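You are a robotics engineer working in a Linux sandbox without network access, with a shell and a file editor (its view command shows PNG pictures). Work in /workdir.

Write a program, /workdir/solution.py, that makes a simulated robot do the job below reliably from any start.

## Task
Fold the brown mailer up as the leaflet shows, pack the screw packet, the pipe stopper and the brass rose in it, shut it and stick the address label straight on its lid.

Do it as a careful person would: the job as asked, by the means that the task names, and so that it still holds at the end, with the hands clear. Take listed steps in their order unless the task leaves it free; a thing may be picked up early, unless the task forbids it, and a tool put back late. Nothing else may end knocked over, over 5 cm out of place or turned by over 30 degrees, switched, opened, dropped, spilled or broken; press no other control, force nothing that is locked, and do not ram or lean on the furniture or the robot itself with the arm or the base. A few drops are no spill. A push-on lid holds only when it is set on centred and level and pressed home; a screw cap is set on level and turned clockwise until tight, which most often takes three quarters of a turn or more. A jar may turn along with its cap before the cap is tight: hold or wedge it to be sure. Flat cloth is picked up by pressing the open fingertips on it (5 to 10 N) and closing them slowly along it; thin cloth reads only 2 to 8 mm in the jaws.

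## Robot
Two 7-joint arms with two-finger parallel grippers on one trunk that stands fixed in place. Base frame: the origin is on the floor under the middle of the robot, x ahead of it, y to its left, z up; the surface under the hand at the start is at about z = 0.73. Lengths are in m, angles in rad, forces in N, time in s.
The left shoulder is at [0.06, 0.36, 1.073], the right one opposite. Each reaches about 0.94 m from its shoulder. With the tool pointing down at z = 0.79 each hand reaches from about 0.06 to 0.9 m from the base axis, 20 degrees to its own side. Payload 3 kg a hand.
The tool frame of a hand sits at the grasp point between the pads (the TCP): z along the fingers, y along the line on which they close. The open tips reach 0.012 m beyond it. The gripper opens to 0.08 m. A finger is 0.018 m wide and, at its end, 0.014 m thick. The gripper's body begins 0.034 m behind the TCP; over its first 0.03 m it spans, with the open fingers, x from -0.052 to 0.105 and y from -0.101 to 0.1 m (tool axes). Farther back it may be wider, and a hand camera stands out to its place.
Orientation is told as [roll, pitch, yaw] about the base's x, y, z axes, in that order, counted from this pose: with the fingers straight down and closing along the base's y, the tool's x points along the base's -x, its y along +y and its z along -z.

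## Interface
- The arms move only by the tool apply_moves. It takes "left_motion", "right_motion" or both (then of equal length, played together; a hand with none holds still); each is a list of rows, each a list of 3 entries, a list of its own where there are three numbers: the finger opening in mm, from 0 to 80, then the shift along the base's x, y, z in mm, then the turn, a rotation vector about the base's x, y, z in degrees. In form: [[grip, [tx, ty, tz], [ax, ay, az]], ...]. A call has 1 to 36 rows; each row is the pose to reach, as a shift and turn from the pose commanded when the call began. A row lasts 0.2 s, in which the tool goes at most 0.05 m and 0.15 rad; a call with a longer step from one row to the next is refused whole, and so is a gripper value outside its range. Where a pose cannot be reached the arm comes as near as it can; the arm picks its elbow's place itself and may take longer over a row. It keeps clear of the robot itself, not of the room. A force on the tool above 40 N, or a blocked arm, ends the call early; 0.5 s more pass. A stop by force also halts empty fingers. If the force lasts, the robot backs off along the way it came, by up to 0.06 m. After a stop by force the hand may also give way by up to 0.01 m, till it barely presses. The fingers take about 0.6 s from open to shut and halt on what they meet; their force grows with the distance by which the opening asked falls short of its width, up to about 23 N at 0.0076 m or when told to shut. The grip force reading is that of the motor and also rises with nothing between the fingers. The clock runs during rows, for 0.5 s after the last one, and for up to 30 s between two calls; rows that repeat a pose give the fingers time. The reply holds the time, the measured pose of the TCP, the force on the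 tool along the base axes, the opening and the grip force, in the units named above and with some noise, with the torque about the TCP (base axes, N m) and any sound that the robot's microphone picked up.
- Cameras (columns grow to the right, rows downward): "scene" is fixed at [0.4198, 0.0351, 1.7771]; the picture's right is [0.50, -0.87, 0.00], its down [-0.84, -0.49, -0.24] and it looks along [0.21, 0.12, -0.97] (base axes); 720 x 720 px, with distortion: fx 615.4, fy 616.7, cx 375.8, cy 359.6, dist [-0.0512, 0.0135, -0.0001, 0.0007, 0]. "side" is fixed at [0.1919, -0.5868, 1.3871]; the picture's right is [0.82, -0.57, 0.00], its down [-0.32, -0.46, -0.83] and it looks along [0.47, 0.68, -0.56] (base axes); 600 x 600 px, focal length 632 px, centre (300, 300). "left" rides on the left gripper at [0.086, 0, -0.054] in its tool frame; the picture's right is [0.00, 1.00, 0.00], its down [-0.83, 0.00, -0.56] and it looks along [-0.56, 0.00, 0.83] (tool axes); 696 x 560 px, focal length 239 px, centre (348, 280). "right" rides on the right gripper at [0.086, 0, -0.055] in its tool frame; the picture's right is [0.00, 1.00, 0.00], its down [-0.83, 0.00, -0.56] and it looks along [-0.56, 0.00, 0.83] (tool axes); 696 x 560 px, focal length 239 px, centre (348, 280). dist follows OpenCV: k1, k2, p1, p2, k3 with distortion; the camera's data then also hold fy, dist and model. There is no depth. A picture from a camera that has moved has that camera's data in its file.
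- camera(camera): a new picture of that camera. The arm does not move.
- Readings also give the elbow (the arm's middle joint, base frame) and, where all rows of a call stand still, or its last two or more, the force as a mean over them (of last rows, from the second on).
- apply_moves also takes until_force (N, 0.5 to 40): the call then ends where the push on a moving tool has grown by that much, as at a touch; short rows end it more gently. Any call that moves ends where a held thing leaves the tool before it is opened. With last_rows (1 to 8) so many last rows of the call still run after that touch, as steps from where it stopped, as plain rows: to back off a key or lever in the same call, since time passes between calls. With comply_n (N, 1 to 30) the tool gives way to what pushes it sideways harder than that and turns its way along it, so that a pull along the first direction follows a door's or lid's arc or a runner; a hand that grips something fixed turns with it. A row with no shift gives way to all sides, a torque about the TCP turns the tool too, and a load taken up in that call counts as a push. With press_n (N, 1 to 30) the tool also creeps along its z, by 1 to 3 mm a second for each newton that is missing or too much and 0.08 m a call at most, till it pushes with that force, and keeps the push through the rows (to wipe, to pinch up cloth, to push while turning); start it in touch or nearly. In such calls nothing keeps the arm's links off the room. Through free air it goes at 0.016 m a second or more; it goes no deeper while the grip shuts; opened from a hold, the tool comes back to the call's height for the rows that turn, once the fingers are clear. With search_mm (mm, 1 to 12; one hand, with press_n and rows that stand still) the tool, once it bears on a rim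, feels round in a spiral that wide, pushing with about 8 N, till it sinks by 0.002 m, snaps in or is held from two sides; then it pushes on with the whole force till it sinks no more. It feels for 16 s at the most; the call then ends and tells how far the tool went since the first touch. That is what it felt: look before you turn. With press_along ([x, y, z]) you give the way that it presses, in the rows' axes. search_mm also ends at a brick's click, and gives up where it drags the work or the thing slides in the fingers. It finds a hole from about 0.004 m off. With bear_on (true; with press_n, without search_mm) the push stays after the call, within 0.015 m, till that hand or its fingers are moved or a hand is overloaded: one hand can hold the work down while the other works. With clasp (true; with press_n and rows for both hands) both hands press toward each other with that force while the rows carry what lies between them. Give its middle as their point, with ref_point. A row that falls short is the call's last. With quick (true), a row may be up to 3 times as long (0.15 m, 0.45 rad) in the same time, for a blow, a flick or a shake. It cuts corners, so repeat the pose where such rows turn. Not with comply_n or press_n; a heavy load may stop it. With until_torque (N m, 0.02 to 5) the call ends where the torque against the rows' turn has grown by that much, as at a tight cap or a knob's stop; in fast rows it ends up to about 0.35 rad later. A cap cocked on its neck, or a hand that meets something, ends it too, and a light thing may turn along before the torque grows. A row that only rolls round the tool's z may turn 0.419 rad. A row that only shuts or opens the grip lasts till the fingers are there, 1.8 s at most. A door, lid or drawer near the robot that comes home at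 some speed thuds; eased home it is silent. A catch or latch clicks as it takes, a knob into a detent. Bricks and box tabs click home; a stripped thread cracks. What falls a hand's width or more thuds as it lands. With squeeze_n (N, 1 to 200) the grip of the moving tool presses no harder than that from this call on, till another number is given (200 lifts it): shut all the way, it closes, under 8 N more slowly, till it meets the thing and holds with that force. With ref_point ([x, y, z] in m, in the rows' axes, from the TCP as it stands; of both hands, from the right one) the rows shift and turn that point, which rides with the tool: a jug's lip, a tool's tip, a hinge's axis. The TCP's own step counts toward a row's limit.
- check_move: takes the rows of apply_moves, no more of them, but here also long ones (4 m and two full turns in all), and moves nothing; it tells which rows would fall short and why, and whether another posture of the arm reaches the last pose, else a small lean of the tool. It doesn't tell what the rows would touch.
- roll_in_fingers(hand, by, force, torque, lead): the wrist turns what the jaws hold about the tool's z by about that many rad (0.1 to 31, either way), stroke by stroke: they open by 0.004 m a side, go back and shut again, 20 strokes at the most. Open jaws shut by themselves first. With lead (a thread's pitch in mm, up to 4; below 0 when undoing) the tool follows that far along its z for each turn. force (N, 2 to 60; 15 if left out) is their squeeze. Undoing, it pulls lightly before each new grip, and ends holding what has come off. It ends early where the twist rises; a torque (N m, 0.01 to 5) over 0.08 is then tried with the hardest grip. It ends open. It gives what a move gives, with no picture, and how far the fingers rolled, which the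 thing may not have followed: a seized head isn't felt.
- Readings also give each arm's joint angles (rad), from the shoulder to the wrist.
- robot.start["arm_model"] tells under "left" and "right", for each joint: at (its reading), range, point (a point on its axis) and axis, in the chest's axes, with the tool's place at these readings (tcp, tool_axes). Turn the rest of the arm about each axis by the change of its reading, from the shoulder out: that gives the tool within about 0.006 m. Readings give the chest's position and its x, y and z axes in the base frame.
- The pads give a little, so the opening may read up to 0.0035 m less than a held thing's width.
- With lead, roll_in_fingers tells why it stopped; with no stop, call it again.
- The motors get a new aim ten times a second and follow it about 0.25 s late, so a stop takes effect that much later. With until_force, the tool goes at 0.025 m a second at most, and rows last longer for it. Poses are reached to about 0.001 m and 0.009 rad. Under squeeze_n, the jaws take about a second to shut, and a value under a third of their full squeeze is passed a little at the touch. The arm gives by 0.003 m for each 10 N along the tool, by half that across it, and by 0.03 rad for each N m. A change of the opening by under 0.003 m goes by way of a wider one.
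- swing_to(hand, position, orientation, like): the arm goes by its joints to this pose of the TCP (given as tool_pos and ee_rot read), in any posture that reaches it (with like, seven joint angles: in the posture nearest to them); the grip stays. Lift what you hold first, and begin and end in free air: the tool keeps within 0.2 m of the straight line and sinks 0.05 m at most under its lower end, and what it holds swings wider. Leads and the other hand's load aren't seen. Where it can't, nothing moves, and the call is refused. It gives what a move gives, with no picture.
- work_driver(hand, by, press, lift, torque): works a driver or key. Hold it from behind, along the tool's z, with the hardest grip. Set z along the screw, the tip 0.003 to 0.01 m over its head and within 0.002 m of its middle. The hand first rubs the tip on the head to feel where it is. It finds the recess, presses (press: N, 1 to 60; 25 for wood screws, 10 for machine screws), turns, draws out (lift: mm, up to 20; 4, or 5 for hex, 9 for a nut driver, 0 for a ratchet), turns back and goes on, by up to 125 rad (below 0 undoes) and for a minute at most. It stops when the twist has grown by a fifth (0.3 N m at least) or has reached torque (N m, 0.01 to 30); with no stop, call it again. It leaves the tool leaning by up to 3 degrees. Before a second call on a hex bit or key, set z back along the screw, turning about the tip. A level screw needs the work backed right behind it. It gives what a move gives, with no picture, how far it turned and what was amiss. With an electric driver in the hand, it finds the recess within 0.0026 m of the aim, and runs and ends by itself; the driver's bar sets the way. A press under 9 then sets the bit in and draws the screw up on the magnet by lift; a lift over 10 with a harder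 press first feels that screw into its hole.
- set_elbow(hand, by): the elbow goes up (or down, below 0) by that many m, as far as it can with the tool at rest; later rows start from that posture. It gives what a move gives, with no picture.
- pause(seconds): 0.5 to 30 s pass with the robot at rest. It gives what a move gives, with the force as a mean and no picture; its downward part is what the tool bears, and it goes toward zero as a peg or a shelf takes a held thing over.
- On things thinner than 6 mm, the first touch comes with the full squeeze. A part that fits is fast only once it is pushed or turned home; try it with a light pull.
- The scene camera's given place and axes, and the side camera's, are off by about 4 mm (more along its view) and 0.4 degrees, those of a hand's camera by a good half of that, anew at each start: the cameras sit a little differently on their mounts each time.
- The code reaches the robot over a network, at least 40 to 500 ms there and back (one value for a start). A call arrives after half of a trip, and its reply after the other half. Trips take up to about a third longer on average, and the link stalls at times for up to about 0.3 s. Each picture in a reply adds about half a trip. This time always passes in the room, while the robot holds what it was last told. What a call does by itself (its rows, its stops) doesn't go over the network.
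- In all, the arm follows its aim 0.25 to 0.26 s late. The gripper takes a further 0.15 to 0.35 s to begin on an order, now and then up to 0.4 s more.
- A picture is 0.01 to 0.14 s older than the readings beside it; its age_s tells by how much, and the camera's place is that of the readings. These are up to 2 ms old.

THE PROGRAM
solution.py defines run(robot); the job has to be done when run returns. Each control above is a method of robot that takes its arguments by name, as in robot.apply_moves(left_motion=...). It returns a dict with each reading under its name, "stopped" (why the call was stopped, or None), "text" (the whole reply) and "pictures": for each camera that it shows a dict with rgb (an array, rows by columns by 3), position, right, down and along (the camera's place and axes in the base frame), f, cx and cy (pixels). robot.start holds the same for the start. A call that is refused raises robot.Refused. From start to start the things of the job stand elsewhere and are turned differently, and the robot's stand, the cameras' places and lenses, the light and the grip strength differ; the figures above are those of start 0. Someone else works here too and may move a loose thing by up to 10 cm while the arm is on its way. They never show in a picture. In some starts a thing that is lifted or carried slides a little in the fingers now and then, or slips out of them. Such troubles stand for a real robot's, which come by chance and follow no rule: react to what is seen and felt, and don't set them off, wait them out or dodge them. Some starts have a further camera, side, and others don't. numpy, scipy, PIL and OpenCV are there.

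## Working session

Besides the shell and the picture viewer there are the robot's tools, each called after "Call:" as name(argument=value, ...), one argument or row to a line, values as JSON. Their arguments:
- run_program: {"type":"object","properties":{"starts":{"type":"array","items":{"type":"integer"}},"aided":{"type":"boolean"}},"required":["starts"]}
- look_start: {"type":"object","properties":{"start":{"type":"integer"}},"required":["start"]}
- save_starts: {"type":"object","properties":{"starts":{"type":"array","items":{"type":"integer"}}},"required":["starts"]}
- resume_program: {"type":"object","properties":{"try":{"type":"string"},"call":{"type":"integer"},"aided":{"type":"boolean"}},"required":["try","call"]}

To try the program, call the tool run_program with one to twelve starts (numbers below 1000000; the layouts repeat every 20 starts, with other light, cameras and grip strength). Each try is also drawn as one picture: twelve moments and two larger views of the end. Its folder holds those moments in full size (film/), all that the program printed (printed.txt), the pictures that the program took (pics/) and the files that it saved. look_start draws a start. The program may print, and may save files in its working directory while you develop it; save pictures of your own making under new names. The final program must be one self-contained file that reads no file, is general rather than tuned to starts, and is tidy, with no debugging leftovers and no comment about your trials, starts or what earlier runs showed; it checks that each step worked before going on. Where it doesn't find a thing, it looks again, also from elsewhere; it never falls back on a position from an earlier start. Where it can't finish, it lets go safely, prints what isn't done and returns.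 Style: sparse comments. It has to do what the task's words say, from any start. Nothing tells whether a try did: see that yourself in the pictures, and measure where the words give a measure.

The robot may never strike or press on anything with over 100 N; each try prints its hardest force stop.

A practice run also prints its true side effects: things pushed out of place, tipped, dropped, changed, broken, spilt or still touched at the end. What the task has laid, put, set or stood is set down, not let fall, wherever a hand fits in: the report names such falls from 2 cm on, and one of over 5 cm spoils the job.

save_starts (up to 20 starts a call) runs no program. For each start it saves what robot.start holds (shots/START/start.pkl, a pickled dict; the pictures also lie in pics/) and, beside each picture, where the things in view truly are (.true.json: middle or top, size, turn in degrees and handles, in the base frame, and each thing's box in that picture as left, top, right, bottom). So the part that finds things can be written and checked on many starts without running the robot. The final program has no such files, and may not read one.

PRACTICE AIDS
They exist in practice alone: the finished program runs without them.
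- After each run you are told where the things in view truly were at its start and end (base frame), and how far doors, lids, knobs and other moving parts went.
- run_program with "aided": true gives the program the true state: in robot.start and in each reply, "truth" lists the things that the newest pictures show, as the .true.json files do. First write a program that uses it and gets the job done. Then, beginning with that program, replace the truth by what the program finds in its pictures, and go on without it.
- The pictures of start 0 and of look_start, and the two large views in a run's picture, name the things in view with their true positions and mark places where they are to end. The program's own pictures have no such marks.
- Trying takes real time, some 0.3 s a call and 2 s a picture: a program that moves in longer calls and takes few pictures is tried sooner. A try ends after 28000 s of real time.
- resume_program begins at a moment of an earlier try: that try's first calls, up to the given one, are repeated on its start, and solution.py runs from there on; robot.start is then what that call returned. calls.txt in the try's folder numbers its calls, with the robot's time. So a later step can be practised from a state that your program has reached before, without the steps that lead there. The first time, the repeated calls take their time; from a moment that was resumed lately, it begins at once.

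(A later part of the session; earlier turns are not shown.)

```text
truly, at the end (base frame, m): brown mailer middle [0.402, -0.2, 0.743], turned -109.0 degrees; screw packet middle [0.474, 0.23, 0.75], turned -100.0 degrees; brown mailer inside top [0.406, -0.201, 0.745], turned -109.0 degrees; pipe stopper middle [0.682, 0.036, 0.75], turned -131.0 degrees; brass rose middle [0.577, 0.097, 0.75], turned -155.0 degrees; address label middle [0.49, -0.421, 0.817], turned -90.0 degrees; brown mailer left lid wing middle [0.496, -0.128, 0.852], turned to -0.7 degrees (shut 90.0, open 0.0); brown mailer right lid wing middle [0.432, -0.314, 0.852], turned to 0.0 degrees (shut 90.0, open 0.0); brown mailer right inner wall middle [0.343, -0.373, 0.744], turned to -0.0 degrees (shut 90.0, open 0.0); brown mailer left inner wall middle [0.461, -0.027, 0.743], turned to 0.6 degrees (shut 90.0, open 0.0); brown mailer right back ear middle [0.421, -0.32, 0.771], turned to -3.4 degrees (shut 90.0, open 0.0); brown mailer right wall top middle [0.354, -0.343, 0.744], turned to -0.0 degrees (shut 90.0, open 0.0); brown mailer left back ear middle [0.491, -0.117, 0.771], turned to -3.4 degrees (shut 90.0, open 0.0); brown mailer left wall top middle [0.451, -0.057, 0.744], turned to -0.7 degrees (shut 90.0, open 0.0); brown mailer right outer wall middle [0.364, -0.312, 0.744], turned to 0.1 degrees (shut 90.0, open 0.0); brown mailer right front ear middle [0.312, -0.283, 0.771], turned to -5.0 degrees (shut 90.0, open 0.0)
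truly, parts that move: brown mailer right back ear turns from 90 (shut) to 0 (open) degrees: 0 at the start, -13.9 to 0 on the way, -3.4 at the end; brown mailer right inner wall turns from 90 (shut) to 0 (open) degrees: -0 at the start, -0 to -0 on the way, -0 at the end; brown mailer right lid wing turns from 90 (shut) to 0 (open) degrees: 0 at the start, 0 to 0 on the way, 0 at the end; brown mailer right wall top turns from 90 (shut) to 0 (open) degrees: -0 at the start, -0 to -0 on the way, -0 at the end; brown mailer right outer wall turns from 90 (shut) to 0 (open) degrees: 0 at the start, 0 to 0.3 on the way, 0.1 at the end; brown mailer left lid wing turns from 90 (shut) to 0 (open) degrees: 0 at the start, -0.8 to 0.1 on the way, -0.7 at the end; brown mailer back wall turns from 90 (shut) to 0 (open) degrees: -0 at the start, -0.1 to 143.7 on the way, 82.2 at the end; brown mailer lid turns from 90 (shut) to 0 (open) degrees: -0 at the start, -1.6 to 5.7 on the way, 1.5 at the end
  start0 t0 c0 d[435,-121] y0
  swing left
  swing right
  look1 t12 c0 d[0,0] y0
crease_front t12
  look2 t23 c0 d[0,1] y0
  swing right
  look3 t53 c0 d[0,0] y0
crease_front t53
  look4 t64 c0 fw=38 d[1,-1] y0
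  swing right
  look5 t85 c0 d[0,0] y0
raise_walls t85
  look6 t99 c0 d[0,0] y0
  look7 t131 c0 d[-1,0] y0
  look8 t200 c0 lfe=-5 rfe=-5 d[0,-1] y0
raise_walls t200
  ! hold_down:190 stopped in row 3 (left hand): the force on the tool passed its limit at 54 N (the readings are from after the stop); the commanded pose is now the measured one [[96, 59, 84]]
trying again: stopped in row 3 (left hand): the force on the tool passed its limit at 54 N (the readings are from after the stop); the commanded pose is now the measured one
  look9 t226 c0 tf=34 d[-18,-43] y1
raise_walls t226
  look10 t240 c0 fw=79 bw=62 d[0,-40] y-16
trying again: the mailer has moved
  look11 t258 c0 d[-2,1] y-16
raise_walls t258
  look12 t298 c0 d[-8,-1] y-17
raise_walls t298
  look13 t337 c0 d[-6,0] y-19
stopped (it did not work); not done: raise the front and back walls; push the mailer back; fold in the left ears; fold in the right ears; roll in the left side; roll in the right side; push the mailer back; pack the brass rose; pack the pipe stopper; pack the screw packet; fold the left lid wing; fold the right lid wing; shut the lid; stick on the label

start 4: the program ran to its end; ended at 368 s after 163 calls; force stops 1, the hardest at 40 N; side effects: none; picture: runs/076_start4/film.png
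truly, at the start (base frame, m): brown mailer middle [0.538, -0.04, 0.743], turned -90.0 degrees; screw packet middle [0.724, 0.279, 0.75], turned 75.0 degrees; brown mailer inside top [0.542, -0.04, 0.745], turned -90.0 degrees; pipe stopper middle [0.741, 0.197, 0.75], turned 131.0 degrees; brass rose middle [0.54, 0.261, 0.75], turned -79.0 degrees; address label middle [0.593, -0.34, 0.817], turned -90.0 degrees; brown mailer right wall top middle [0.538, -0.191, 0.743], turned to -0.0 degrees (shut 90.0, open 0.0); brown mailer right back ear middle [0.618, -0.147, 0.743], turned to 0.0 degrees (shut 90.0, open 0.0); brown mailer right inner wall middle [0.538, -0.223, 0.743], turned to -0.0 degrees (shut 90.0, open 0.0); brown mailer right outer wall middle [0.538, -0.158, 0.743], turned to 0.0 degrees (shut 90.0, open 0.0); label feeder middle [0.654, -0.34, 0.779], turned -90.0 degrees; brown mailer left inner wall middle [0.538, 0.143, 0.743], turned to -0.0 degrees (shut 90.0, open 0.0); brown mailer right lid wing middle [0.699, -0.138, 0.743], turned to 0.0 degrees (shut 90.0, open 0.0); brown mailer right front ear middle [0.458, -0.147, 0.743], turned to -0.0 degrees (shut 90.0, open 0.0); brown mailer left wall top middle [0.538, 0.111, 0.743], turned to -0.0 degrees (shut 90.0, open 0.0); brown mailer back wall middle [0.619, -0.04, 0.743], turned to -0.0 degrees (shut 90.0, open 0.0)
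truly, at the end (base frame, m): brown mailer middle [0.58, -0.065, 0.743], turned -74.0 degrees; screw packet middle [0.724, 0.279, 0.75], turned 75.0 degrees; brown mailer inside top [0.584, -0.064, 0.745], turned -74.0 degrees; pipe stopper middle [0.741, 0.197, 0.75], turned 131.0 degrees; brass rose middle [0.54, 0.261, 0.75], turned -79.0 degrees; address label middle [0.626, -0.319, 0.817], turned -108.0 degrees; brown mailer left lid wing middle [0.614, 0.047, 0.852], turned to 0.8 degrees (shut 90.0, open 0.0); brown mailer right lid wing middle [0.669, -0.142, 0.852], turned to 0.0 degrees (shut 90.0, open 0.0); label feeder middle [0.684, -0.338, 0.779], turned -108.0 degrees; brown mailer left inner wall middle [0.53, 0.111, 0.743], turned to 0.6 degrees (shut 90.0, open 0.0); brown mailer right inner wall middle [0.631, -0.241, 0.744], turned to 0.7 degrees (shut 90.0, open 0.0); brown mailer left back ear middle [0.605, 0.054, 0.771], turned to -1.0 degrees (shut 90.0, open 0.0); brown mailer right back ear middle [0.665, -0.153, 0.771], turned to -1.0 degrees (shut 90.0, open 0.0); brown mailer left wall top middle [0.539, 0.08, 0.744], turned to -0.6 degrees (shut 90.0, open 0.0); brown mailer right wall top middle [0.622, -0.21, 0.744], turned to 0.6 degrees (shut 90.0, open 0.0); brown mailer left front ear middle [0.496, 0.022, 0.771], turned to -4.9 degrees (shut 90.0, open 0.0)
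truly, parts that move: brown mailer right wall top turns from 90 (shut) to 0 (open) degrees: -0 at the start, -0.2 to 0.7 on the way, 0.6 at the end; brown mailer right back ear turns from 90 (shut) to 0 (open) degrees: 0 at the start, -11.3 to 0.1 on the way, -1 at the end; brown mailer right inner wall turns from 90 (shut) to 0 (open) degrees: -0 at the start, -0 to 0.8 on the way, 0.7 at the end; brown mailer right outer wall turns from 90 (shut) to 0 (open) degrees: 0 at the start, 0 to 2.6 on the way, 0.1 at the end; brown mailer left inner wall turns from 90 (shut) to 0 (open) degrees: -0 at the start, -2.4 to 7.2 on the way, 0.6 at the end; brown mailer right lid wing turns from 90 (shut) to 0 (open) degrees: 0 at the start, 0 to 0 on the way, 0 at the end; brown mailer right front ear turns from 90 (shut) to 0 (open) degrees: -0 at the start, -17.2 to 1.4 on the way, -4.9 at the end; brown mailer left wall top turns from 90 (shut) to 0 (open) degrees: -0 at the start, -5.5 to -0 on the way, -0.6 at the end
  start0 t0 c0 d[538,-40] y0
  swing left
  swing right
  look1 t10 c0 d[0,0] y0
crease_front t10
  look2 t18 c0 d[0,0] y0
  look3 t43 c0 d[1,-1] y0
crease_front t43
  look4 t51 c0 fw=36 d[0,0] y0
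  look5 t66 c0 d[1,0] y0
draw_near t66
  look6 t81 c0 d[-30,-1] y0
raise_walls t81
  look7 t92 c0 d[0,0] y0
  look8 t121 c0 d[-2,1] y-1
  look9 t183 c0 d[2,-2] y-1
raise_walls t183
  look10 t194 c0 bw=65 l=21 tf=33 d[-19,-35] y4
trying again: the mailer has moved
  look11 t209 c0 d[2,8] y4
raise_walls t209
  look12 t257 c0 d[56,-7] y13
raise_walls t257
  ! raise_walls:363 stopped in row 7 (right hand): the force on the tool passed its limit at 40 N (the readings are from after the stop); the commanded pose is now the measured one [[-27, -27, 25]]
trying again: stopped in row 7 (right hand): the force on the tool passed its limit at 40 N (the readings are from after the stop); the commanded pose is now the measured one
  look13 t308 c0 d[33,1] y16
raise_walls t308
  look14 t359 c0 rfe=-5 d[1,0] y16
stopped (it did not work); not done: raise the front and back walls; push the mailer back; fold in the left ears; fold in the right ears; roll in the left side; roll in the right side; push the mailer back; pack the brass rose; pack the pipe stopper; pack the screw packet; fold the left lid wing; fold the right lid wing; shut the lid; stick on the label

start 5: the program ran to its end; ended at 326 s after 148 calls; force stops 0; side effects: none; picture: runs/076_start5/film.png
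truly, at the start (base frame, m): brown mailer middle [0.491, -0.04, 0.743], turned -90.0 degrees; screw packet middle [0.659, 0.13, 0.75], turned 81.0 degrees; brown mailer inside top [0.495, -0.04, 0.745], turned -90.0 degrees; pipe stopper middle [0.449, 0.264, 0.75], turned 6.0 degrees; brass rose middle [0.59, 0.155, 0.75], turned -108.0 degrees; address label middle [0.546, -0.34, 0.817], turned -90.0 degrees; brown mailer right back ear middle [0.57, -0.147, 0.743], turned to 0.0 degrees (shut 90.0, open 0.0); brown mailer right wall top middle [0.491, -0.19, 0.743], turned to -0.0 degrees (shut 90.0, open 0.0); brown mailer right outer wall middle [0.491, -0.158, 0.743], turned to 0.0 degrees (shut 90.0, open 0.0); brown mailer right inner wall middle [0.491, -0.222, 0.743], turned to -0.0 degrees (shut 90.0, open 0.0); label feeder middle [0.607, -0.339, 0.779], turned -90.0 degrees; brown mailer right lid wing middle [0.651, -0.138, 0.743], turned to 0.0 degrees (shut 90.0, open 0.0); brown mailer right front ear middle [0.411, -0.147, 0.743], turned to -0.0 degrees (shut 90.0, open 0.0); brown mailer back wall middle [0.572, -0.04, 0.743], turned to -0.0 degrees (shut 90.0, open 0.0); teal job board middle [0.566, -0.04, 0.736], turned -90.0 degrees; brown mailer lid middle [0.651, -0.039, 0.743], turned to -0.0 degrees (shut 90.0, open 0.0)
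truly, at the end (base frame, m): brown mailer middle [0.616, -0.047, 0.789], turned -63.0 degrees; screw packet middle [0.659, 0.129, 0.75], turned 80.0 degrees; brown mailer inside top [0.619, -0.046, 0.786], turned -63.0 degrees; pipe stopper middle [0.45, 0.264, 0.75], turned 6.0 degrees; brass rose middle [0.59, 0.155, 0.75], turned -108.0 degrees; address label middle [0.552, -0.337, 0.817], turned -93.0 degrees; brown mailer right front ear middle [0.662, -0.145, 0.852], turned to -0.9 degrees (shut 90.0, open 0.0); brown mailer left front ear middle [0.563, 0.046, 0.853], turned to -2.8 degrees (shut 90.0, open 0.0); brown mailer right inner wall middle [0.7, -0.21, 0.789], turned to 0.1 degrees (shut 90.0, open 0.0); brown mailer left inner wall middle [0.533, 0.115, 0.789], turned to -0.0 degrees (shut 90.0, open 0.0); brown mailer right wall top middle [0.686, -0.181, 0.789], turned to -0.0 degrees (shut 90.0, open 0.0); brown mailer left wall top middle [0.548, 0.087, 0.789], turned to -0.6 degrees (shut 90.0, open 0.0); brown mailer right outer wall middle [0.671, -0.152, 0.789], turned to 0.0 degrees (shut 90.0, open 0.0); brown mailer left outer wall middle [0.562, 0.058, 0.789], turned to 0.4 degrees (shut 90.0, open 0.0); brown mailer right back ear middle [0.713, -0.118, 0.749], turned to 1.4 degrees (shut 90.0, open 0.0); brown mailer left back ear middle [0.614, 0.073, 0.748], turned to -1.1 degrees (shut 90.0, open 0.0)
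truly, parts that move: brown mailer right back ear turns from 90 (shut) to 0 (open) degrees: 0 at the start, -10.5 to 1.4 on the way, 1.4 at the end; brown mailer right wall top turns from 90 (shut) to 0 (open) degrees: -0 at the start, -0.8 to 1.1 on the way, -0 at the end; brown mailer right outer wall turns from 90 (shut) to 0 (open) degrees: 0 at the start, -1.4 to 2.6 on the way, 0 at the end; brown mailer right inner wall turns from 90 (shut) to 0 (open) degrees: -0 at the start, -0.6 to 1.1 on the way, 0.1 at the end; brown mailer right lid wing turns from 90 (shut) to 0 (open) degrees: 0 at the start, 0 to 0.1 on the way, 0 at the end; brown mailer right front ear turns from 90 (shut) to 0 (open) degrees: -0 at the start, -15.5 to -0 on the way, -0.9 at the end; brown mailer back wall turns from 90 (shut) to 0 (open) degrees: -0 at the start, -0.1 to 142.3 on the way, 69.1 at the end; brown mailer lid turns from 90 (shut) to 0 (open) degrees: -0 at the start, -0 to 21.8 on the way, 8.1 at the end
  start0 t0 c0 d[491,-40] y0
  swing left
  swing right
  look1 t11 c0 d[0,0] y0
crease_front t11
  look2 t18 c0 d[0,0] y0
  look3 t39 c0 d[1,0] y0
crease_front t39
  look4 t46 c0 fw=36 d[0,0] y0
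  look5 t60 c0 d[0,0] y0
raise_walls t60
  look6 t70 c0 d[0,0] y0
  look7 t95 c0 d[-1,1] y0
  look8 t155 c0 rfe=-3 d[0,-1] y0
raise_walls t155
  look9 t164 c0 bw=65 l=21 tf=34 lfe=-3 d[-17,-38] y7
trying again: the mailer has moved
  look10 t178 c0 d[1,6] y7
raise_walls t178
  look11 t224 c0 d[46,-2] y11
raise_walls t224
  look12 t271 c0 d[52,-1] y19
raise_walls t271
  look13 t317 c0 d[46,-3] y27
stopped (it did not work); not done: raise the front and back walls; push the mailer back; fold in the left ears; fold in the right ears; roll in the left side; roll in the right side; push the mailer back; pack the brass rose; pack the pipe stopper; pack the screw packet; fold the left lid wing; fold the right lid wing; shut the lid; stick on the label

start 6: the program ran to its end; ended at 357 s after 156 calls; force stops 0; side effects: none; picture: runs/076_start6/film.png
truly, at the start (base frame, m): brown mailer middle [0.488, 0.06, 0.743], turned -90.0 degrees; screw packet middle [0.6, 0.247, 0.75], turned 53.0 degrees; brown mailer inside top [0.492, 0.06, 0.745], turned -90.0 degrees; pipe stopper middle [0.542, 0.409, 0.75], turned -90.0 degrees; brass rose middle [0.61, 0.332, 0.75], turned 151.0 degrees; address label middle [0.543, -0.24, 0.817], turned -90.0 degrees; brown mailer left inner wall middle [0.488, 0.243, 0.743], turned to -0.0 degrees (shut 90.0, open 0.0); brown mailer left wall top middle [0.488, 0.211, 0.743], turned to -0.0 degrees (shut 90.0, open 0.0); brown mailer right front ear middle [0.408, -0.047, 0.743], turned to -0.0 degrees (shut 90.0, open 0.0); brown mailer left outer wall middle [0.488, 0.178, 0.743], turned to 0.0 degrees (shut 90.0, open 0.0); brown mailer right outer wall middle [0.488, -0.058, 0.743], turned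 to 0.0 degrees (shut 90.0, open 0.0); brown mailer right wall top middle [0.488, -0.091, 0.743], turned to -0.0 degrees (shut 90.0, open 0.0); brown mailer left back ear middle [0.568, 0.167, 0.743], turned to 0.0 degrees (shut 90.0, open 0.0); brown mailer front wall middle [0.407, 0.06, 0.743], turned to 0.0 degrees (shut 90.0, open 0.0); brown mailer right inner wall middle [0.488, -0.123, 0.743], turned to -0.0 degrees (shut 90.0, open 0.0); brown mailer left front ear middle [0.408, 0.167, 0.743], turned to -0.0 degrees (shut 90.0, open 0.0)
truly, at the end (base frame, m): brown mailer middle [0.482, 0.022, 0.744], turned -75.0 degrees; screw packet middle [0.6, 0.247, 0.75], turned 53.0 degrees; brown mailer inside top [0.486, 0.023, 0.745], turned -75.0 degrees; pipe stopper middle [0.542, 0.409, 0.75], turned -91.0 degrees; brass rose middle [0.61, 0.332, 0.75], turned 151.0 degrees; address label middle [0.543, -0.24, 0.817], turned -90.0 degrees; brown mailer right lid wing middle [0.57, -0.057, 0.852], turned to 0.0 degrees (shut 90.0, open 0.0); brown mailer left lid wing middle [0.519, 0.134, 0.852], turned to 1.2 degrees (shut 90.0, open 0.0); label feeder middle [0.604, -0.24, 0.779], turned -90.0 degrees; brown mailer left inner wall middle [0.436, 0.199, 0.743], turned to 0.4 degrees (shut 90.0, open 0.0); brown mailer right inner wall middle [0.529, -0.155, 0.744], turned to -0.0 degrees (shut 90.0, open 0.0); brown mailer left back ear middle [0.51, 0.141, 0.771], turned to -0.8 degrees (shut 90.0, open 0.0); brown mailer right back ear middle [0.565, -0.067, 0.771], turned to -0.8 degrees (shut 90.0, open 0.0); brown mailer left wall top middle [0.444, 0.168, 0.744], turned to -0.4 degrees (shut 90.0, open 0.0); brown mailer right wall top middle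 [0.521, -0.124, 0.744], turned to 0.1 degrees (shut 90.0, open 0.0); brown mailer left front ear middle [0.399, 0.111, 0.771], turned to -10.3 degrees (shut 90.0, open 0.0)
truly, parts that move: brown mailer left inner wall turns from 90 (shut) to 0 (open) degrees: -0 at the start, -0.7 to 7 on the way, 0.4 at the end; brown mailer left wall top turns from 90 (shut) to 0 (open) degrees: -0 at the start, -5.2 to -0 on the way, -0.4 at the end; brown mailer right front ear turns from 90 (shut) to 0 (open) degrees: -0 at the start, -27.3 to -0 on the way, -10.3 at the end; brown mailer left outer wall turns from 90 (shut) to 0 (open) degrees: 0 at the start, -2.7 to 0.4 on the way, 0 at the end; brown mailer right outer wall turns from 90 (shut) to 0 (open) degrees: 0 at the start, 0 to 2 on the way, 0 at the end; brown mailer right wall top turns from 90 (shut) to 0 (open) degrees: -0 at the start, -0.5 to 0.1 on the way, 0.1 at the end; brown mailer left back ear turns from 90 (shut) to 0 (open) degrees: 0 at the start, -10.1 to 0.3 on the way, -0.8 at the end; brown mailer front wall turns from 90 (shut) to 0 (open) degrees: 0 at the start, 0 to 149.1 on the way, 85.4 at the end
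  start0 t0 c0 d[488,60] y0
  swing left
  swing right
  look1 t11 c0 d[0,0] y0
crease_front t11
  look2 t18 c0 d[0,0] y0
  look3 t43 c0 d[2,0] y0
crease_front t43
  look4 t51 c0 fw=36 d[0,0] y0
  look5 t66 c0 d[1,0] y0
draw_near t66
  look6 t81 c0 d[-31,0] y0
raise_walls t81
  look7 t91 c0 d[0,0] y0
  look8 t116 c0 d[-1,1] y-1
  look9 t178 c0 rfe=-3 d[0,0] y-1
raise_walls t178
  look10 t189 c0 bw=65 l=21 tf=35 lfe=-3 d[-17,-40] y5
trying again: the mailer has moved
  look11 t204 c0 d[3,5] y6
raise_walls t204
  look12 t252 c0 d[44,-8] y16
raise_walls t252
  look13 t300 c0 lfe=-10 d[-7,1] y15
raise_walls t300
  look14 t348 c0 d[0,0] y15
stopped (it did not work); not done: raise the front and back walls; push the mailer back; fold in the left ears; fold in the right ears; roll in the left side; roll in the right side; push the mailer back; pack the brass rose; pack the pipe stopper; pack the screw packet; fold the left lid wing; fold the right lid wing; shut the lid; stick on the label

start 8: the program ran to its end; ended at 358 s after 153 calls; force stops 2, the hardest at 43 N; side effects: none; picture: runs/076_start8/film.png
truly, at the start (base frame, m): brown mailer middle [0.438, -0.04, 0.743], turned -90.0 degrees; screw packet middle [0.523, 0.224, 0.75], turned -109.0 degrees; brown mailer inside top [0.442, -0.04, 0.745], turned -90.0 degrees; pipe stopper middle [0.415, 0.3, 0.75], turned -7.0 degrees; brass rose middle [0.649, 0.3, 0.75], turned -109.0 degrees; address label middle [0.493, -0.34, 0.817], turned -90.0 degrees; brown mailer left inner wall middle [0.438, 0.143, 0.743], turned to -0.0 degrees (shut 90.0, open 0.0); brown mailer right lid wing middle [0.599, -0.138, 0.743], turned to 0.0 degrees (shut 90.0, open 0.0); brown mailer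 left wall top middle [0.438, 0.111, 0.743], turned to -0.0 degrees (shut 90.0, open 0.0); brown mailer right back ear middle [0.518, -0.147, 0.743], turned to 0.0 degrees (shut 90.0, open 0.0); label feeder middle [0.554, -0.34, 0.779], turned -90.0 degrees; brown mailer left outer wall middle [0.438, 0.078, 0.743], turned to 0.0 degrees (shut 90.0, open 0.0); brown mailer lid middle [0.598, -0.04, 0.743], turned to -0.0 degrees (shut 90.0, open 0.0); brown mailer tuck flap middle [0.674, -0.04, 0.743], turned to -0.0 degrees (shut 90.0, open 0.0); brown mailer left back ear middle [0.518, 0.068, 0.743], turned to 0.0 degrees (shut 90.0, open 0.0); brown mailer back wall middle [0.519, -0.04, 0.743], turned to -0.0 degrees (shut 90.0, open 0.0)
truly, at the end (base frame, m): brown mailer middle [0.415, -0.11, 0.743], turned -77.0 degrees; screw packet middle [0.523, 0.224, 0.75], turned -109.0 degrees; brown mailer inside top [0.419, -0.109, 0.745], turned -77.0 degrees; pipe stopper middle [0.415, 0.3, 0.75], turned -7.0 degrees; brass rose middle [0.649, 0.3, 0.75], turned -109.0 degrees; address label middle [0.509, -0.334, 0.817], turned -94.0 degrees; brown mailer right lid wing middle [0.514, -0.188, 0.849], turned to -1.1 degrees (shut 90.0, open 0.0); brown mailer left lid wing middle [0.471, 0.004, 0.849], turned to -0.3 degrees (shut 90.0, open 0.0); brown mailer right inner wall middle [0.455, -0.288, 0.744], turned to -0.0 degrees (shut 90.0, open 0.0); brown mailer left inner wall middle [0.375, 0.069, 0.744], turned to 0.6 degrees (shut 90.0, open 0.0); label feeder middle [0.57, -0.339, 0.779], turned -94.0 degrees; brown mailer right back ear middle [0.497, -0.201, 0.77], turned to -0.8 degrees (shut 90.0, open 0.0); brown mailer right wall top middle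 [0.448, -0.257, 0.744], turned to -0.1 degrees (shut 90.0, open 0.0); brown mailer left wall top middle [0.382, 0.038, 0.744], turned to -0.6 degrees (shut 90.0, open 0.0); brown mailer left back ear middle [0.45, 0.008, 0.77], turned to -0.8 degrees (shut 90.0, open 0.0); brown mailer right outer wall middle [0.44, -0.225, 0.744], turned to 0.1 degrees (shut 90.0, open 0.0)
truly, parts that move: brown mailer left inner wall turns from 90 (shut) to 0 (open) degrees: -0 at the start, -0.4 to 3.4 on the way, 0.6 at the end; brown mailer right lid wing turns from 90 (shut) to 0 (open) degrees: 0 at the start, -1.1 to 1.4 on the way, -1.1 at the end; brown mailer left wall top turns from 90 (shut) to 0 (open) degrees: -0 at the start, -5.2 to -0 on the way, -0.6 at the end; brown mailer right back ear turns from 90 (shut) to 0 (open) degrees: 0 at the start, -11.3 to 0 on the way, -0.8 at the end; brown mailer left outer wall turns from 90 (shut) to 0 (open) degrees: 0 at the start, -2.3 to 1.2 on the way, 0.1 at the end; brown mailer lid turns from 90 (shut) to 0 (open) degrees: -0 at the start, -0.3 to 21.7 on the way, 8.3 at the end; brown mailer tuck flap turns from 90 (shut) to 0 (open) degrees: -0 at the start, -0 to 113.5 on the way, 34.4 at the end; brown mailer left back ear turns from 90 (shut) to 0 (open) degrees: 0 at the start, -11.3 to 0.4 on the way, -0.8 at the end
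  start0 t0 c0 d[438,-40] y0
  swing left
  swing right
  look1 t12 c0 d[0,0] y0
crease_front t12
  look2 t20 c0 d[0,0] y0
  look3 t48 c0 d[1,-1] y0
crease_front t48
  look4 t56 c0 fw=37 d[0,0] y0
  look5 t73 c0 d[0,0] y0
raise_walls t73
  look6 t85 c0 d[0,0] y0
  look7 t116 c0 d[0,1] y0
  look8 t181 c0 lfe=-4 rfe=-4 d[1,-2] y0
raise_walls t181
  ! hold_down:190 stopped in row 3 (left hand): the force on the tool passed its limit at 43 N (the readings are from after the stop); the commanded pose is now the measured one [[98, 63, 81]]
trying again: stopped in row 3 (left hand): the force on the tool passed its limit at 43 N (the readings are from after the stop); the commanded pose is now the measured one
  look9 t204 c0 tf=35 d[-19,-39] y4
raise_walls t204
  look10 t215 c0 bw=65 l=21 d[-13,-47] y14
trying again: the mailer has moved
  look11 t232 c0 d[3,7] y15
raise_walls t232
  ! raise_walls:361 stopped in row 17 (right hand): the force on the tool passed its limit at 42 N (the readings are from after the stop); the commanded pose is now the measured one [[-53, -26, 47]]
trying again: stopped in row 17 (right hand): the force on the tool passed its limit at 42 N (the readings are from after the stop); the commanded pose is now the measured one
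  swing right
  look12 t291 c0 d[4,14] y10
raise_walls t291
  swing right
  look13 t347 c0 rfe=-7 d[3,-2] y13
stopped (it did not work); not done: raise the front and back walls; push the mailer back; fold in the left ears; fold in the right ears; roll in the left side; roll in the right side; push the mailer back; pack the brass rose; pack the pipe stopper; pack the screw packet; fold the left lid wing; fold the right lid wing; shut the lid; stick on the label

start 11: the program ran to its end; ended at 349 s after 153 calls; force stops 0; side effects: none; picture: runs/076_start11/film.png
truly, at the start (base frame, m): brown mailer middle [0.443, -0.021, 0.743], turned -82.0 degrees; screw packet middle [0.692, 0.189, 0.75], turned -159.0 degrees; brown mailer inside top [0.447, -0.02, 0.745], turned -82.0 degrees; pipe stopper middle [0.531, 0.294, 0.75], turned 165.0 degrees; brass rose middle [0.606, 0.294, 0.75], turned -167.0 degrees; address label middle [0.496, -0.386, 0.817], turned -90.0 degrees; label feeder middle [0.557, -0.386, 0.779], turned -90.0 degrees; brown mailer right inner wall middle [0.467, -0.202, 0.743], turned to -0.0 degrees (shut 90.0, open 0.0); brown mailer right lid wing middle [0.615, -0.097, 0.743], turned to 0.0 degrees (shut 90.0, open 0.0); brown mailer right back ear middle [0.536, -0.117, 0.743], turned to 0.0 degrees (shut 90.0, open 0.0); brown mailer right wall top middle [0.463, -0.17, 0.743], turned to -0.0 degrees (shut 90.0, open 0.0); brown mailer left inner wall middle [0.419, 0.161, 0.743], turned to -0.0 degrees (shut 90.0, open 0.0); brown mailer right outer wall middle [0.458, -0.138, 0.743], turned to 0.0 degrees (shut 90.0, open 0.0); brown mailer left wall top middle [0.423, 0.129, 0.743], turned to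 -0.0 degrees (shut 90.0, open 0.0); teal job board middle [0.514, -0.086, 0.736], turned -90.0 degrees; brown mailer left back ear middle [0.507, 0.096, 0.743], turned to 0.0 degrees (shut 90.0, open 0.0)
truly, at the end (base frame, m): brown mailer middle [0.583, -0.004, 0.791], turned -52.0 degrees; screw packet middle [0.692, 0.189, 0.75], turned -159.0 degrees; brown mailer inside top [0.585, -0.002, 0.788], turned -52.0 degrees; pipe stopper middle [0.531, 0.294, 0.75], turned 165.0 degrees; brass rose middle [0.606, 0.294, 0.75], turned -167.0 degrees; address label middle [0.496, -0.386, 0.817], turned -90.0 degrees; brown mailer right front ear middle [0.651, -0.087, 0.856], turned to -3.7 degrees (shut 90.0, open 0.0); brown mailer left front ear middle [0.518, 0.082, 0.856], turned to -3.6 degrees (shut 90.0, open 0.0); brown mailer right inner wall middle [0.697, -0.147, 0.792], turned to 0.0 degrees (shut 90.0, open 0.0); brown mailer left inner wall middle [0.469, 0.139, 0.791], turned to -0.6 degrees (shut 90.0, open 0.0); brown mailer right wall top middle [0.677, -0.122, 0.792], turned to 0.0 degrees (shut 90.0, open 0.0); brown mailer left wall top middle [0.49, 0.115, 0.791], turned to -1.1 degrees (shut 90.0, open 0.0); brown mailer left outer wall middle [0.51, 0.089, 0.791], turned to -0.1 degrees (shut 90.0, open 0.0); brown mailer right outer wall middle [0.656, -0.096, 0.791], turned to 0.8 degrees (shut 90.0, open 0.0); leaflet middle [0.865, -0.09, 0.863], turned -91.0 degrees; brown mailer left back ear middle [0.554, 0.11, 0.744], turned to -0.7 degrees (shut 90.0, open 0.0)
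truly, parts that move: brown mailer right inner wall turns from 90 (shut) to 0 (open) degrees: -0 at the start, -0 to 0.1 on the way, 0 at the end; brown mailer right lid wing turns from 90 (shut) to 0 (open) degrees: 0 at the start, 0 to 0.1 on the way, 0 at the end; brown mailer right back ear turns from 90 (shut) to 0 (open) degrees: 0 at the start, -10.6 to 0 on the way, -0.1 at the end; brown mailer right wall top turns from 90 (shut) to 0 (open) degrees: -0 at the start, -0 to 0.1 on the way, 0 at the end; brown mailer left inner wall turns from 90 (shut) to 0 (open) degrees: -0 at the start, -1 to 7.7 on the way, -0.6 at the end; brown mailer right outer wall turns from 90 (shut) to 0 (open) degrees: 0 at the start, 0 to 2.6 on the way, 0.8 at the end; brown mailer left wall top turns from 90 (shut) to 0 (open) degrees: -0 at the start, -6.3 to -0 on the way, -1.1 at the end; brown mailer left back ear turns from 90 (shut) to 0 (open) degrees: 0 at the start, -10.6 to 0.4 on the way, -0.7 at the end
  start0 t0 c0 d[443,-21] y8
  swing left
  swing right
  look1 t11 c0 d[0,0] y8
crease_front t11
  look2 t19 c0 d[0,0] y8
  look3 t46 c0 d[1,-1] y8
crease_front t46
  look4 t54 c0 fw=37 d[0,0] y8
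  look5 t69 c0 d[0,0] y8
raise_walls t69
  look6 t80 c0 d[0,0] y8
  look7 t107 c0 d[-2,-1] y7
  look8 t168 c0 rfe=-4 d[0,1] y7
raise_walls t168
  look9 t179 c0 bw=65 l=21 tf=34 d[-13,-44] y16
trying again: the mailer has moved
  look10 t194 c0 lfe=-4 d[2,4] y17
raise_walls t194
  look11 t241 c0 d[51,-4] y24
raise_walls t241
  look12 t291 c0 d[53,-2] y32
raise_walls t291
  look13 t339 c0 fw=78 d[56,-2] y38
stopped (it did not work); not done: raise the front and back walls; push the mailer back; fold in the left ears; fold in the right ears; roll in the left side; roll in the right side; push the mailer back; pack the brass rose; pack the pipe stopper; pack the screw packet; fold the left lid wing; fold the right lid wing; shut the lid; stick on the label

start 14: the program ran to its end; ended at 312 s after 149 calls; force stops 0; side effects: none; picture: runs/076_start14/film.png
truly, at the start (base frame, m): brown mailer middle [0.588, -0.04, 0.743], turned -90.0 degrees; screw packet middle [0.734, 0.262, 0.75], turned -176.0 degrees; brown mailer inside top [0.592, -0.04, 0.745], turned -90.0 degrees; pipe stopper middle [0.83, 0.108, 0.75], turned 26.0 degrees; brass rose middle [0.836, 0.253, 0.75], turned 100.0 degrees; address label middle [0.643, -0.34, 0.817], turned -90.0 degrees; brown mailer right inner wall middle [0.588, -0.223, 0.743], turned to -0.0 degrees (shut 90.0, open 0.0); brown mailer right wall top middle [0.588, -0.191, 0.743], turned to -0.0 degrees (shut 90.0, open 0.0); brown mailer right outer wall middle [0.588, -0.158, 0.743], turned to 0.0 degrees (shut 90.0, open 0.0); brown mailer right front ear middle [0.508, -0.147, 0.743], turned to -0.0 degrees (shut 90.0, open 0.0); brown mailer left inner wall middle [0.588, 0.143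, 0.743], turned to -0.0 degrees (shut 90.0, open 0.0); brown mailer right back ear middle [0.668, -0.147, 0.743], turned to 0.0 degrees (shut 90.0, open 0.0); brown mailer left wall top middle [0.588, 0.111, 0.743], turned to -0.0 degrees (shut 90.0, open 0.0); label feeder middle [0.704, -0.34, 0.779], turned -90.0 degrees; brown mailer left outer wall middle [0.588, 0.078, 0.743], turned to 0.0 degrees (shut 90.0, open 0.0); brown mailer left front ear middle [0.508, 0.068, 0.743], turned to -0.0 degrees (shut 90.0, open 0.0)
truly, at the end (base frame, m): brown mailer middle [0.52, -0.089, 0.792], turned -104.0 degrees; screw packet middle [0.734, 0.262, 0.75], turned -176.0 degrees; pipe stopper middle [0.83, 0.108, 0.75], turned 26.0 degrees; brass rose middle [0.836, 0.253, 0.75], turned 100.0 degrees; address label middle [0.643, -0.34, 0.817], turned -90.0 degrees; brown mailer right front ear middle [0.498, -0.195, 0.857], turned to -3.1 degrees (shut 90.0, open 0.0); brown mailer left front ear middle [0.55, 0.014, 0.857], turned to -3.0 degrees (shut 90.0, open 0.0); brown mailer left inner wall middle [0.563, 0.088, 0.792], turned to -0.0 degrees (shut 90.0, open 0.0); brown mailer right inner wall middle [0.476, -0.267, 0.792], turned to -0.1 degrees (shut 90.0, open 0.0); brown mailer left wall top middle [0.556, 0.057, 0.792], turned to -1.4 degrees (shut 90.0, open 0.0); brown mailer right wall top middle [0.483, -0.236, 0.792], turned to -0.1 degrees (shut 90.0, open 0.0); brown mailer left outer wall middle [0.548, 0.025, 0.792], turned to -0.1 degrees (shut 90.0, open 0.0); brown mailer right outer wall middle [0.491, -0.204, 0.792], turned to 0.7 degrees (shut 90.0, open 0.0); brown mailer left back ear middle [0.591, 0.004, 0.744], turned to 0.3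 degrees (shut 90.0, open 0.0); brown mailer right back ear middle [0.538, -0.205, 0.744], turned to 0.4 degrees (shut 90.0, open 0.0); brown mailer front wall middle [0.526, -0.091, 0.856], turned to 77.4 degrees (shut 90.0, open 0.0)
truly, parts that move: brown mailer right inner wall turns from 90 (shut) to 0 (open) degrees: -0 at the start, -0.1 to -0 on the way, -0.1 at the end; brown mailer right wall top turns from 90 (shut) to 0 (open) degrees: -0 at the start, -0.1 to -0 on the way, -0.1 at the end; brown mailer right outer wall turns from 90 (shut) to 0 (open) degrees: 0 at the start, 0 to 2.9 on the way, 0.7 at the end; brown mailer right front ear turns from 90 (shut) to 0 (open) degrees: -0 at the start, -15.5 to -0 on the way, -3.1 at the end; brown mailer left inner wall turns from 90 (shut) to 0 (open) degrees: -0 at the start, -0.2 to 3.9 on the way, -0 at the end; brown mailer right back ear turns from 90 (shut) to 0 (open) degrees: 0 at the start, -10.5 to 0.4 on the way, 0.4 at the end; brown mailer left wall top turns from 90 (shut) to 0 (open) degrees: -0 at the start, -5.3 to -0 on the way, -1.4 at the end; brown mailer left outer wall turns from 90 (shut) to 0 (open) degrees: 0 at the start, -2.6 to 0.6 on the way, -0.1 at the end
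  start0 t0 c0 d[588,-40] y0
  swing left
  swing right
  look1 t10 c0 d[0,0] y0
crease_front t10
  look2 t17 c0 d[0,0] y0
  look3 t40 c0 d[2,0] y0
crease_front t40
  look4 t47 c0 fw=35 d[1,0] y0
  look5 t62 c0 d[0,-1] y0
draw_near t62
  look6 t77 c0 d[-81,0] y0
raise_walls t77
  look7 t87 c0 d[1,0] y0
  look8 t118 c0 d[-2,0] y-1
  look9 t178 c0 rfe=-3 d[1,0] y-1
raise_walls t178
  look10 t188 c0 bw=65 l=19 tf=34 lfe=-3 d[-17,-42] y8
trying again: the mailer has moved
  look11 t203 c0 fw=78 d[3,7] y8
raise_walls t203
  look12 t236 c0 d[7,-5] y1
raise_walls t236
  look13 t270 c0 d[10,-5] y-6
raise_walls t270
  look14 t303 c0 d[8,-3] y-14
stopped (it did not work); not done: raise the front and back walls; push the mailer back; fold in the left ears; fold in the right ears; roll in the left side; roll in the right side; push the mailer back; pack the brass rose; pack the pipe stopper; pack the screw packet; fold the left lid wing; fold the right lid wing; shut the lid; stick on the label

start 15: the program ran to its end; ended at 265 s after 119 calls; force stops 0; side effects: none; picture: runs/076_start15/film.png
truly, at the start (base frame, m): brown mailer middle [0.388, 0.01, 0.743], turned -90.0 degrees; screw packet middle [0.659, 0.309, 0.75], turned -112.0 degrees; brown mailer inside top [0.392, 0.01, 0.745], turned -90.0 degrees; pipe stopper middle [0.628, 0.192, 0.75], turned -22.0 degrees; brass rose middle [0.463, 0.374, 0.75], turned -45.0 degrees; address label middle [0.443, -0.29, 0.817], turned -90.0 degrees; brown mailer left inner wall middle [0.388, 0.193, 0.743], turned to -0.0 degrees (shut 90.0, open 0.0); label feeder middle [0.504, -0.29, 0.779], turned -90.0 degrees; brown mailer left wall top middle [0.388, 0.161, 0.743], turned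 to -0.0 degrees (shut 90.0, open 0.0); brown mailer right lid wing middle [0.549, -0.088, 0.743], turned to 0.0 degrees (shut 90.0, open 0.0); brown mailer left back ear middle [0.468, 0.118, 0.743], turned to 0.0 degrees (shut 90.0, open 0.0); brown mailer left outer wall middle [0.388, 0.128, 0.743], turned to 0.0 degrees (shut 90.0, open 0.0); brown mailer left lid wing middle [0.549, 0.109, 0.743], turned to 0.0 degrees (shut 90.0, open 0.0); brown mailer right back ear middle [0.468, -0.097, 0.743], turned to 0.0 degrees (shut 90.0, open 0.0); brown mailer lid middle [0.548, 0.01, 0.743], turned to -0.0 degrees (shut 90.0, open 0.0); brown mailer tuck flap middle [0.624, 0.01, 0.743], turned to -0.0 degrees (shut 90.0, open 0.0)
truly, at the end (base frame, m): brown mailer middle [0.43, -0.014, 0.791], turned -75.0 degrees; screw packet middle [0.659, 0.309, 0.75], turned -112.0 degrees; brown mailer inside top [0.433, -0.013, 0.788], turned -75.0 degrees; pipe stopper middle [0.628, 0.192, 0.75], turned -22.0 degrees; brass rose middle [0.463, 0.374, 0.75], turned -45.0 degrees; address label middle [0.47, -0.272, 0.817], turned -105.0 degrees; brown mailer left inner wall middle [0.38, 0.162, 0.79], turned to -0.8 degrees (shut 90.0, open 0.0); brown mailer left wall top middle [0.39, 0.132, 0.791], turned to -1.3 degrees (shut 90.0, open 0.0); brown mailer left front ear middle [0.402, 0.09, 0.856], turned to -5.1 degrees (shut 90.0, open 0.0); brown mailer left outer wall middle [0.399, 0.1, 0.791], turned to -0.2 degrees (shut 90.0, open 0.0); brown mailer right front ear middle [0.46, -0.117, 0.855], turned to -2.7 degrees (shut 90.0, open 0.0); brown mailer right inner wall middle [0.479, -0.19, 0.791], turned to 0.3 degrees (shut 90.0, open 0.0); brown mailer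 right wall top middle [0.47, -0.159, 0.791], turned to 0.2 degrees (shut 90.0, open 0.0); brown mailer right outer wall middle [0.462, -0.127, 0.791], turned to -0.4 degrees (shut 90.0, open 0.0); brown mailer left back ear middle [0.449, 0.103, 0.744], turned to 0.1 degrees (shut 90.0, open 0.0); label feeder middle [0.529, -0.288, 0.779], turned -105.0 degrees
truly, parts that move: brown mailer left inner wall turns from 90 (shut) to 0 (open) degrees: -0 at the start, -4.4 to 7 on the way, -0.8 at the end; brown mailer left wall top turns from 90 (shut) to 0 (open) degrees: -0 at the start, -6.6 to -0 on the way, -1.3 at the end; brown mailer right lid wing turns from 90 (shut) to 0 (open) degrees: 0 at the start, 0 to 0.1 on the way, 0.1 at the end; brown mailer left back ear turns from 90 (shut) to 0 (open) degrees: 0 at the start, -10 to 0.3 on the way, 0.1 at the end; brown mailer left outer wall turns from 90 (shut) to 0 (open) degrees: 0 at the start, -3.4 to 2.6 on the way, -0.2 at the end; brown mailer left lid wing turns from 90 (shut) to 0 (open) degrees: 0 at the start, -0.3 to 0.1 on the way, -0.1 at the end; brown mailer right back ear turns from 90 (shut) to 0 (open) degrees: 0 at the start, -10 to 0 on the way, -2.2 at the end; brown mailer lid turns from 90 (shut) to 0 (open) degrees: -0 at the start, -0 to 21.7 on the way, 8.1 at the end
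  start0 t0 c0 d[388,10] y0
  swing left
  swing right
  look1 t12 c0 d[0,0] y0
crease_front t12
  look2 t20 c0 d[0,0] y0
  look3 t48 c0 d[1,-1] y0
crease_front t48
  look4 t56 c0 fw=37 d[0,0] y0
  look5 t72 c0 d[1,0] y0
raise_walls t72
  look6 t82 c0 d[0,0] y0
  look7 t112 c0 d[-2,1] y0
  look8 t174 c0 rfe=-5 d[0,0] y0
raise_walls t174
  look9 t185 c0 bw=65 l=21 tf=35 lfe=-5 d[-15,-42] y9
trying again: the mailer has moved
  look10 t200 c0 d[2,6] y9
raise_walls t200
  ! park:200 a pose was out of reach [[14, 194, 139], [-8, -197, 145]]
trying again: a pose was out of reach
  ! back_out:213 a pose was out of reach [[14, 195, 142]]
  ! park:200 a pose was out of reach [[21, 197, 107], [20, -201, 150]]
  ! back_out:213 a pose was out of reach [[19, 196, 110]]
stopped (a pose was out of reach); not done: raise the front and back walls; push the mailer back; fold in the left ears; fold in the right ears; roll in the left side; roll in the right side; push the mailer back; pack the brass rose; pack the pipe stopper; pack the screw packet; fold the left lid wing; fold the right lid wing; shut the lid; stick on the label

start 16: the program ran to its end; ended at 364 s after 155 calls; force stops 1, the hardest at 46 N; side effects: none; picture: runs/076_start16/film.png
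truly, at the start (base frame, m): brown mailer middle [0.538, -0.14, 0.743], turned -90.0 degrees; screw packet middle [0.502, 0.103, 0.75], turned -89.0 degrees; brown mailer inside top [0.542, -0.14, 0.745], turned -90.0 degrees; pipe stopper middle [0.673, 0.056, 0.75], turned -159.0 degrees; brass rose middle [0.782, 0.025, 0.75], turned -54.0 degrees; address label middle [0.593, -0.44, 0.817], turned -90.0 degrees; brown mailer right front ear middle [0.459, -0.247, 0.743], turned to -0.0 degrees (shut 90.0, open 0.0); brown mailer right wall top middle [0.538, -0.291, 0.743], turned to -0.0 degrees (shut 90.0, open 0.0); brown mailer right outer wall middle [0.538, -0.258, 0.743], turned to 0.0 degrees (shut 90.0, open 0.0); brown mailer right inner wall middle [0.538, -0.323, 0.743], turned to -0.0 degrees (shut 90.0, open 0.0); brown mailer front wall middle [0.457, -0.14, 0.743], turned to 0.0 degrees (shut 90.0, open 0.0); brown mailer right back ear middle [0.618, -0.247, 0.743], turned to 0.0 degrees (shut 90.0, open 0.0); brown mailer left inner wall middle [0.538, 0.043, 0.743], turned to -0.0 degrees (shut 90.0, open 0.0); brown mailer back wall middle [0.619, -0.14, 0.743], turned to -0.0 degrees (shut 90.0, open 0.0); teal job board middle [0.613, -0.14, 0.736], turned -90.0 degrees; label feeder middle [0.654, -0.44, 0.779], turned -90.0 degrees
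truly, at the end (base frame, m): brown mailer middle [0.563, -0.169, 0.744], turned -80.0 degrees; screw packet middle [0.502, 0.103, 0.75], turned -89.0 degrees; brown mailer inside top [0.567, -0.169, 0.745], turned -80.0 degrees; pipe stopper middle [0.673, 0.056, 0.75], turned -159.0 degrees; brass rose middle [0.782, 0.025, 0.75], turned -54.0 degrees; address label middle [0.601, -0.436, 0.817], turned -94.0 degrees; brown mailer right lid wing middle [0.64, -0.256, 0.852], turned to 0.0 degrees (shut 90.0, open 0.0); brown mailer left lid wing middle [0.606, -0.062, 0.852], turned to -0.2 degrees (shut 90.0, open 0.0); label feeder middle [0.662, -0.44, 0.779], turned -94.0 degrees; brown mailer right inner wall middle [0.595, -0.349, 0.744], turned to 0.6 degrees (shut 90.0, open 0.0); brown mailer left inner wall middle [0.531, 0.011, 0.745], turned to -0.2 degrees (shut 90.0, open 0.0); brown mailer right back ear middle [0.637, -0.265, 0.771], turned to -0.4 degrees (shut 90.0, open 0.0); brown mailer left back ear middle [0.599, -0.054, 0.771], turned to -0.4 degrees (shut 90.0, open 0.0); brown mailer right wall top middle [0.589, -0.318, 0.744], turned to 0.4 degrees (shut 90.0, open 0.0); brown mailer left wall top middle [0.536, -0.021, 0.744], turned to 2.1 degrees (shut 90.0, open 0.0); brown mailer right front ear middle [0.526, -0.285, 0.771], turned to -7.3 degrees (shut 90.0, open 0.0)
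truly, parts that move: brown mailer right front ear turns from 90 (shut) to 0 (open) degrees: -0 at the start, -21.3 to -0 on the way, -7.3 at the end; brown mailer right wall top turns from 90 (shut) to 0 (open) degrees: -0 at the start, -1.4 to 0.7 on the way, 0.4 at the end; brown mailer right outer wall turns from 90 (shut) to 0 (open) degrees: 0 at the start, 0 to 2.8 on the way, 0.2 at the end; brown mailer right inner wall turns from 90 (shut) to 0 (open) degrees: -0 at the start, -0 to 0.7 on the way, 0.6 at the end; brown mailer front wall turns from 90 (shut) to 0 (open) degrees: 0 at the start, 0 to 146.8 on the way, 85.6 at the end; brown mailer right back ear turns from 90 (shut) to 0 (open) degrees: 0 at the start, -11.5 to 0 on the way, -0.4 at the end; brown mailer left inner wall turns from 90 (shut) to 0 (open) degrees: -0 at the start, -4.1 to 4.5 on the way, -0.2 at the end; brown mailer back wall turns from 90 (shut) to 0 (open) degrees: -0 at the start, -0.1 to 142.8 on the way, 81.4 at the end
  start0 t0 c0 d[538,-140] y0
  swing left
  swing right
  look1 t11 c0 d[0,0] y0
crease_front t11
  look2 t19 c0 d[0,0] y0
  look3 t44 c0 d[2,0] y0
crease_front t44
  look4 t53 c0 fw=36 d[0,0] y0
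  look5 t69 c0 d[0,0] y0
raise_walls t69
  look6 t80 c0 d[0,0] y0
  look7 t109 c0 d[-2,0] y-1
  look8 t172 c0 rfe=-5 d[1,0] y-1
raise_walls t172
  look9 t184 c0 bw=66 l=21 tf=34 lfe=-5 d[-13,-43] y8
trying again: the mailer has moved
  look10 t199 c0 d[3,6] y9
raise_walls t199
  ! raise_walls:363 stopped in row 3 (right hand): the force on the tool passed its limit at 46 N (the readings are from after the stop); the commanded pose is now the measured one [[-32, -26, 38]]
trying again: stopped in row 3 (right hand): the force on the tool passed its limit at 46 N (the readings are from after the stop); the commanded pose is now the measured one
  look11 t254 c0 lwt=2 d[35,5] y10
raise_walls t254
  look12 t303 c0 d[1,-1] y10
raise_walls t303
  look13 t353 c0 rfe=-7 d[1,-1] y10
stopped (it did not work); not done: raise the front and back walls; push the mailer back; fold in the left ears; fold in the right ears; roll in the left side; roll in the right side; push the mailer back; pack the brass rose; pack the pipe stopper; pack the screw packet; fold the left lid wing; fold the right lid wing; shut the lid; stick on the label

start 17: the program ran to its end; ended at 342 s after 153 calls; force stops 1, the hardest at 43 N; side effects: none; picture: runs/076_start17/film.png
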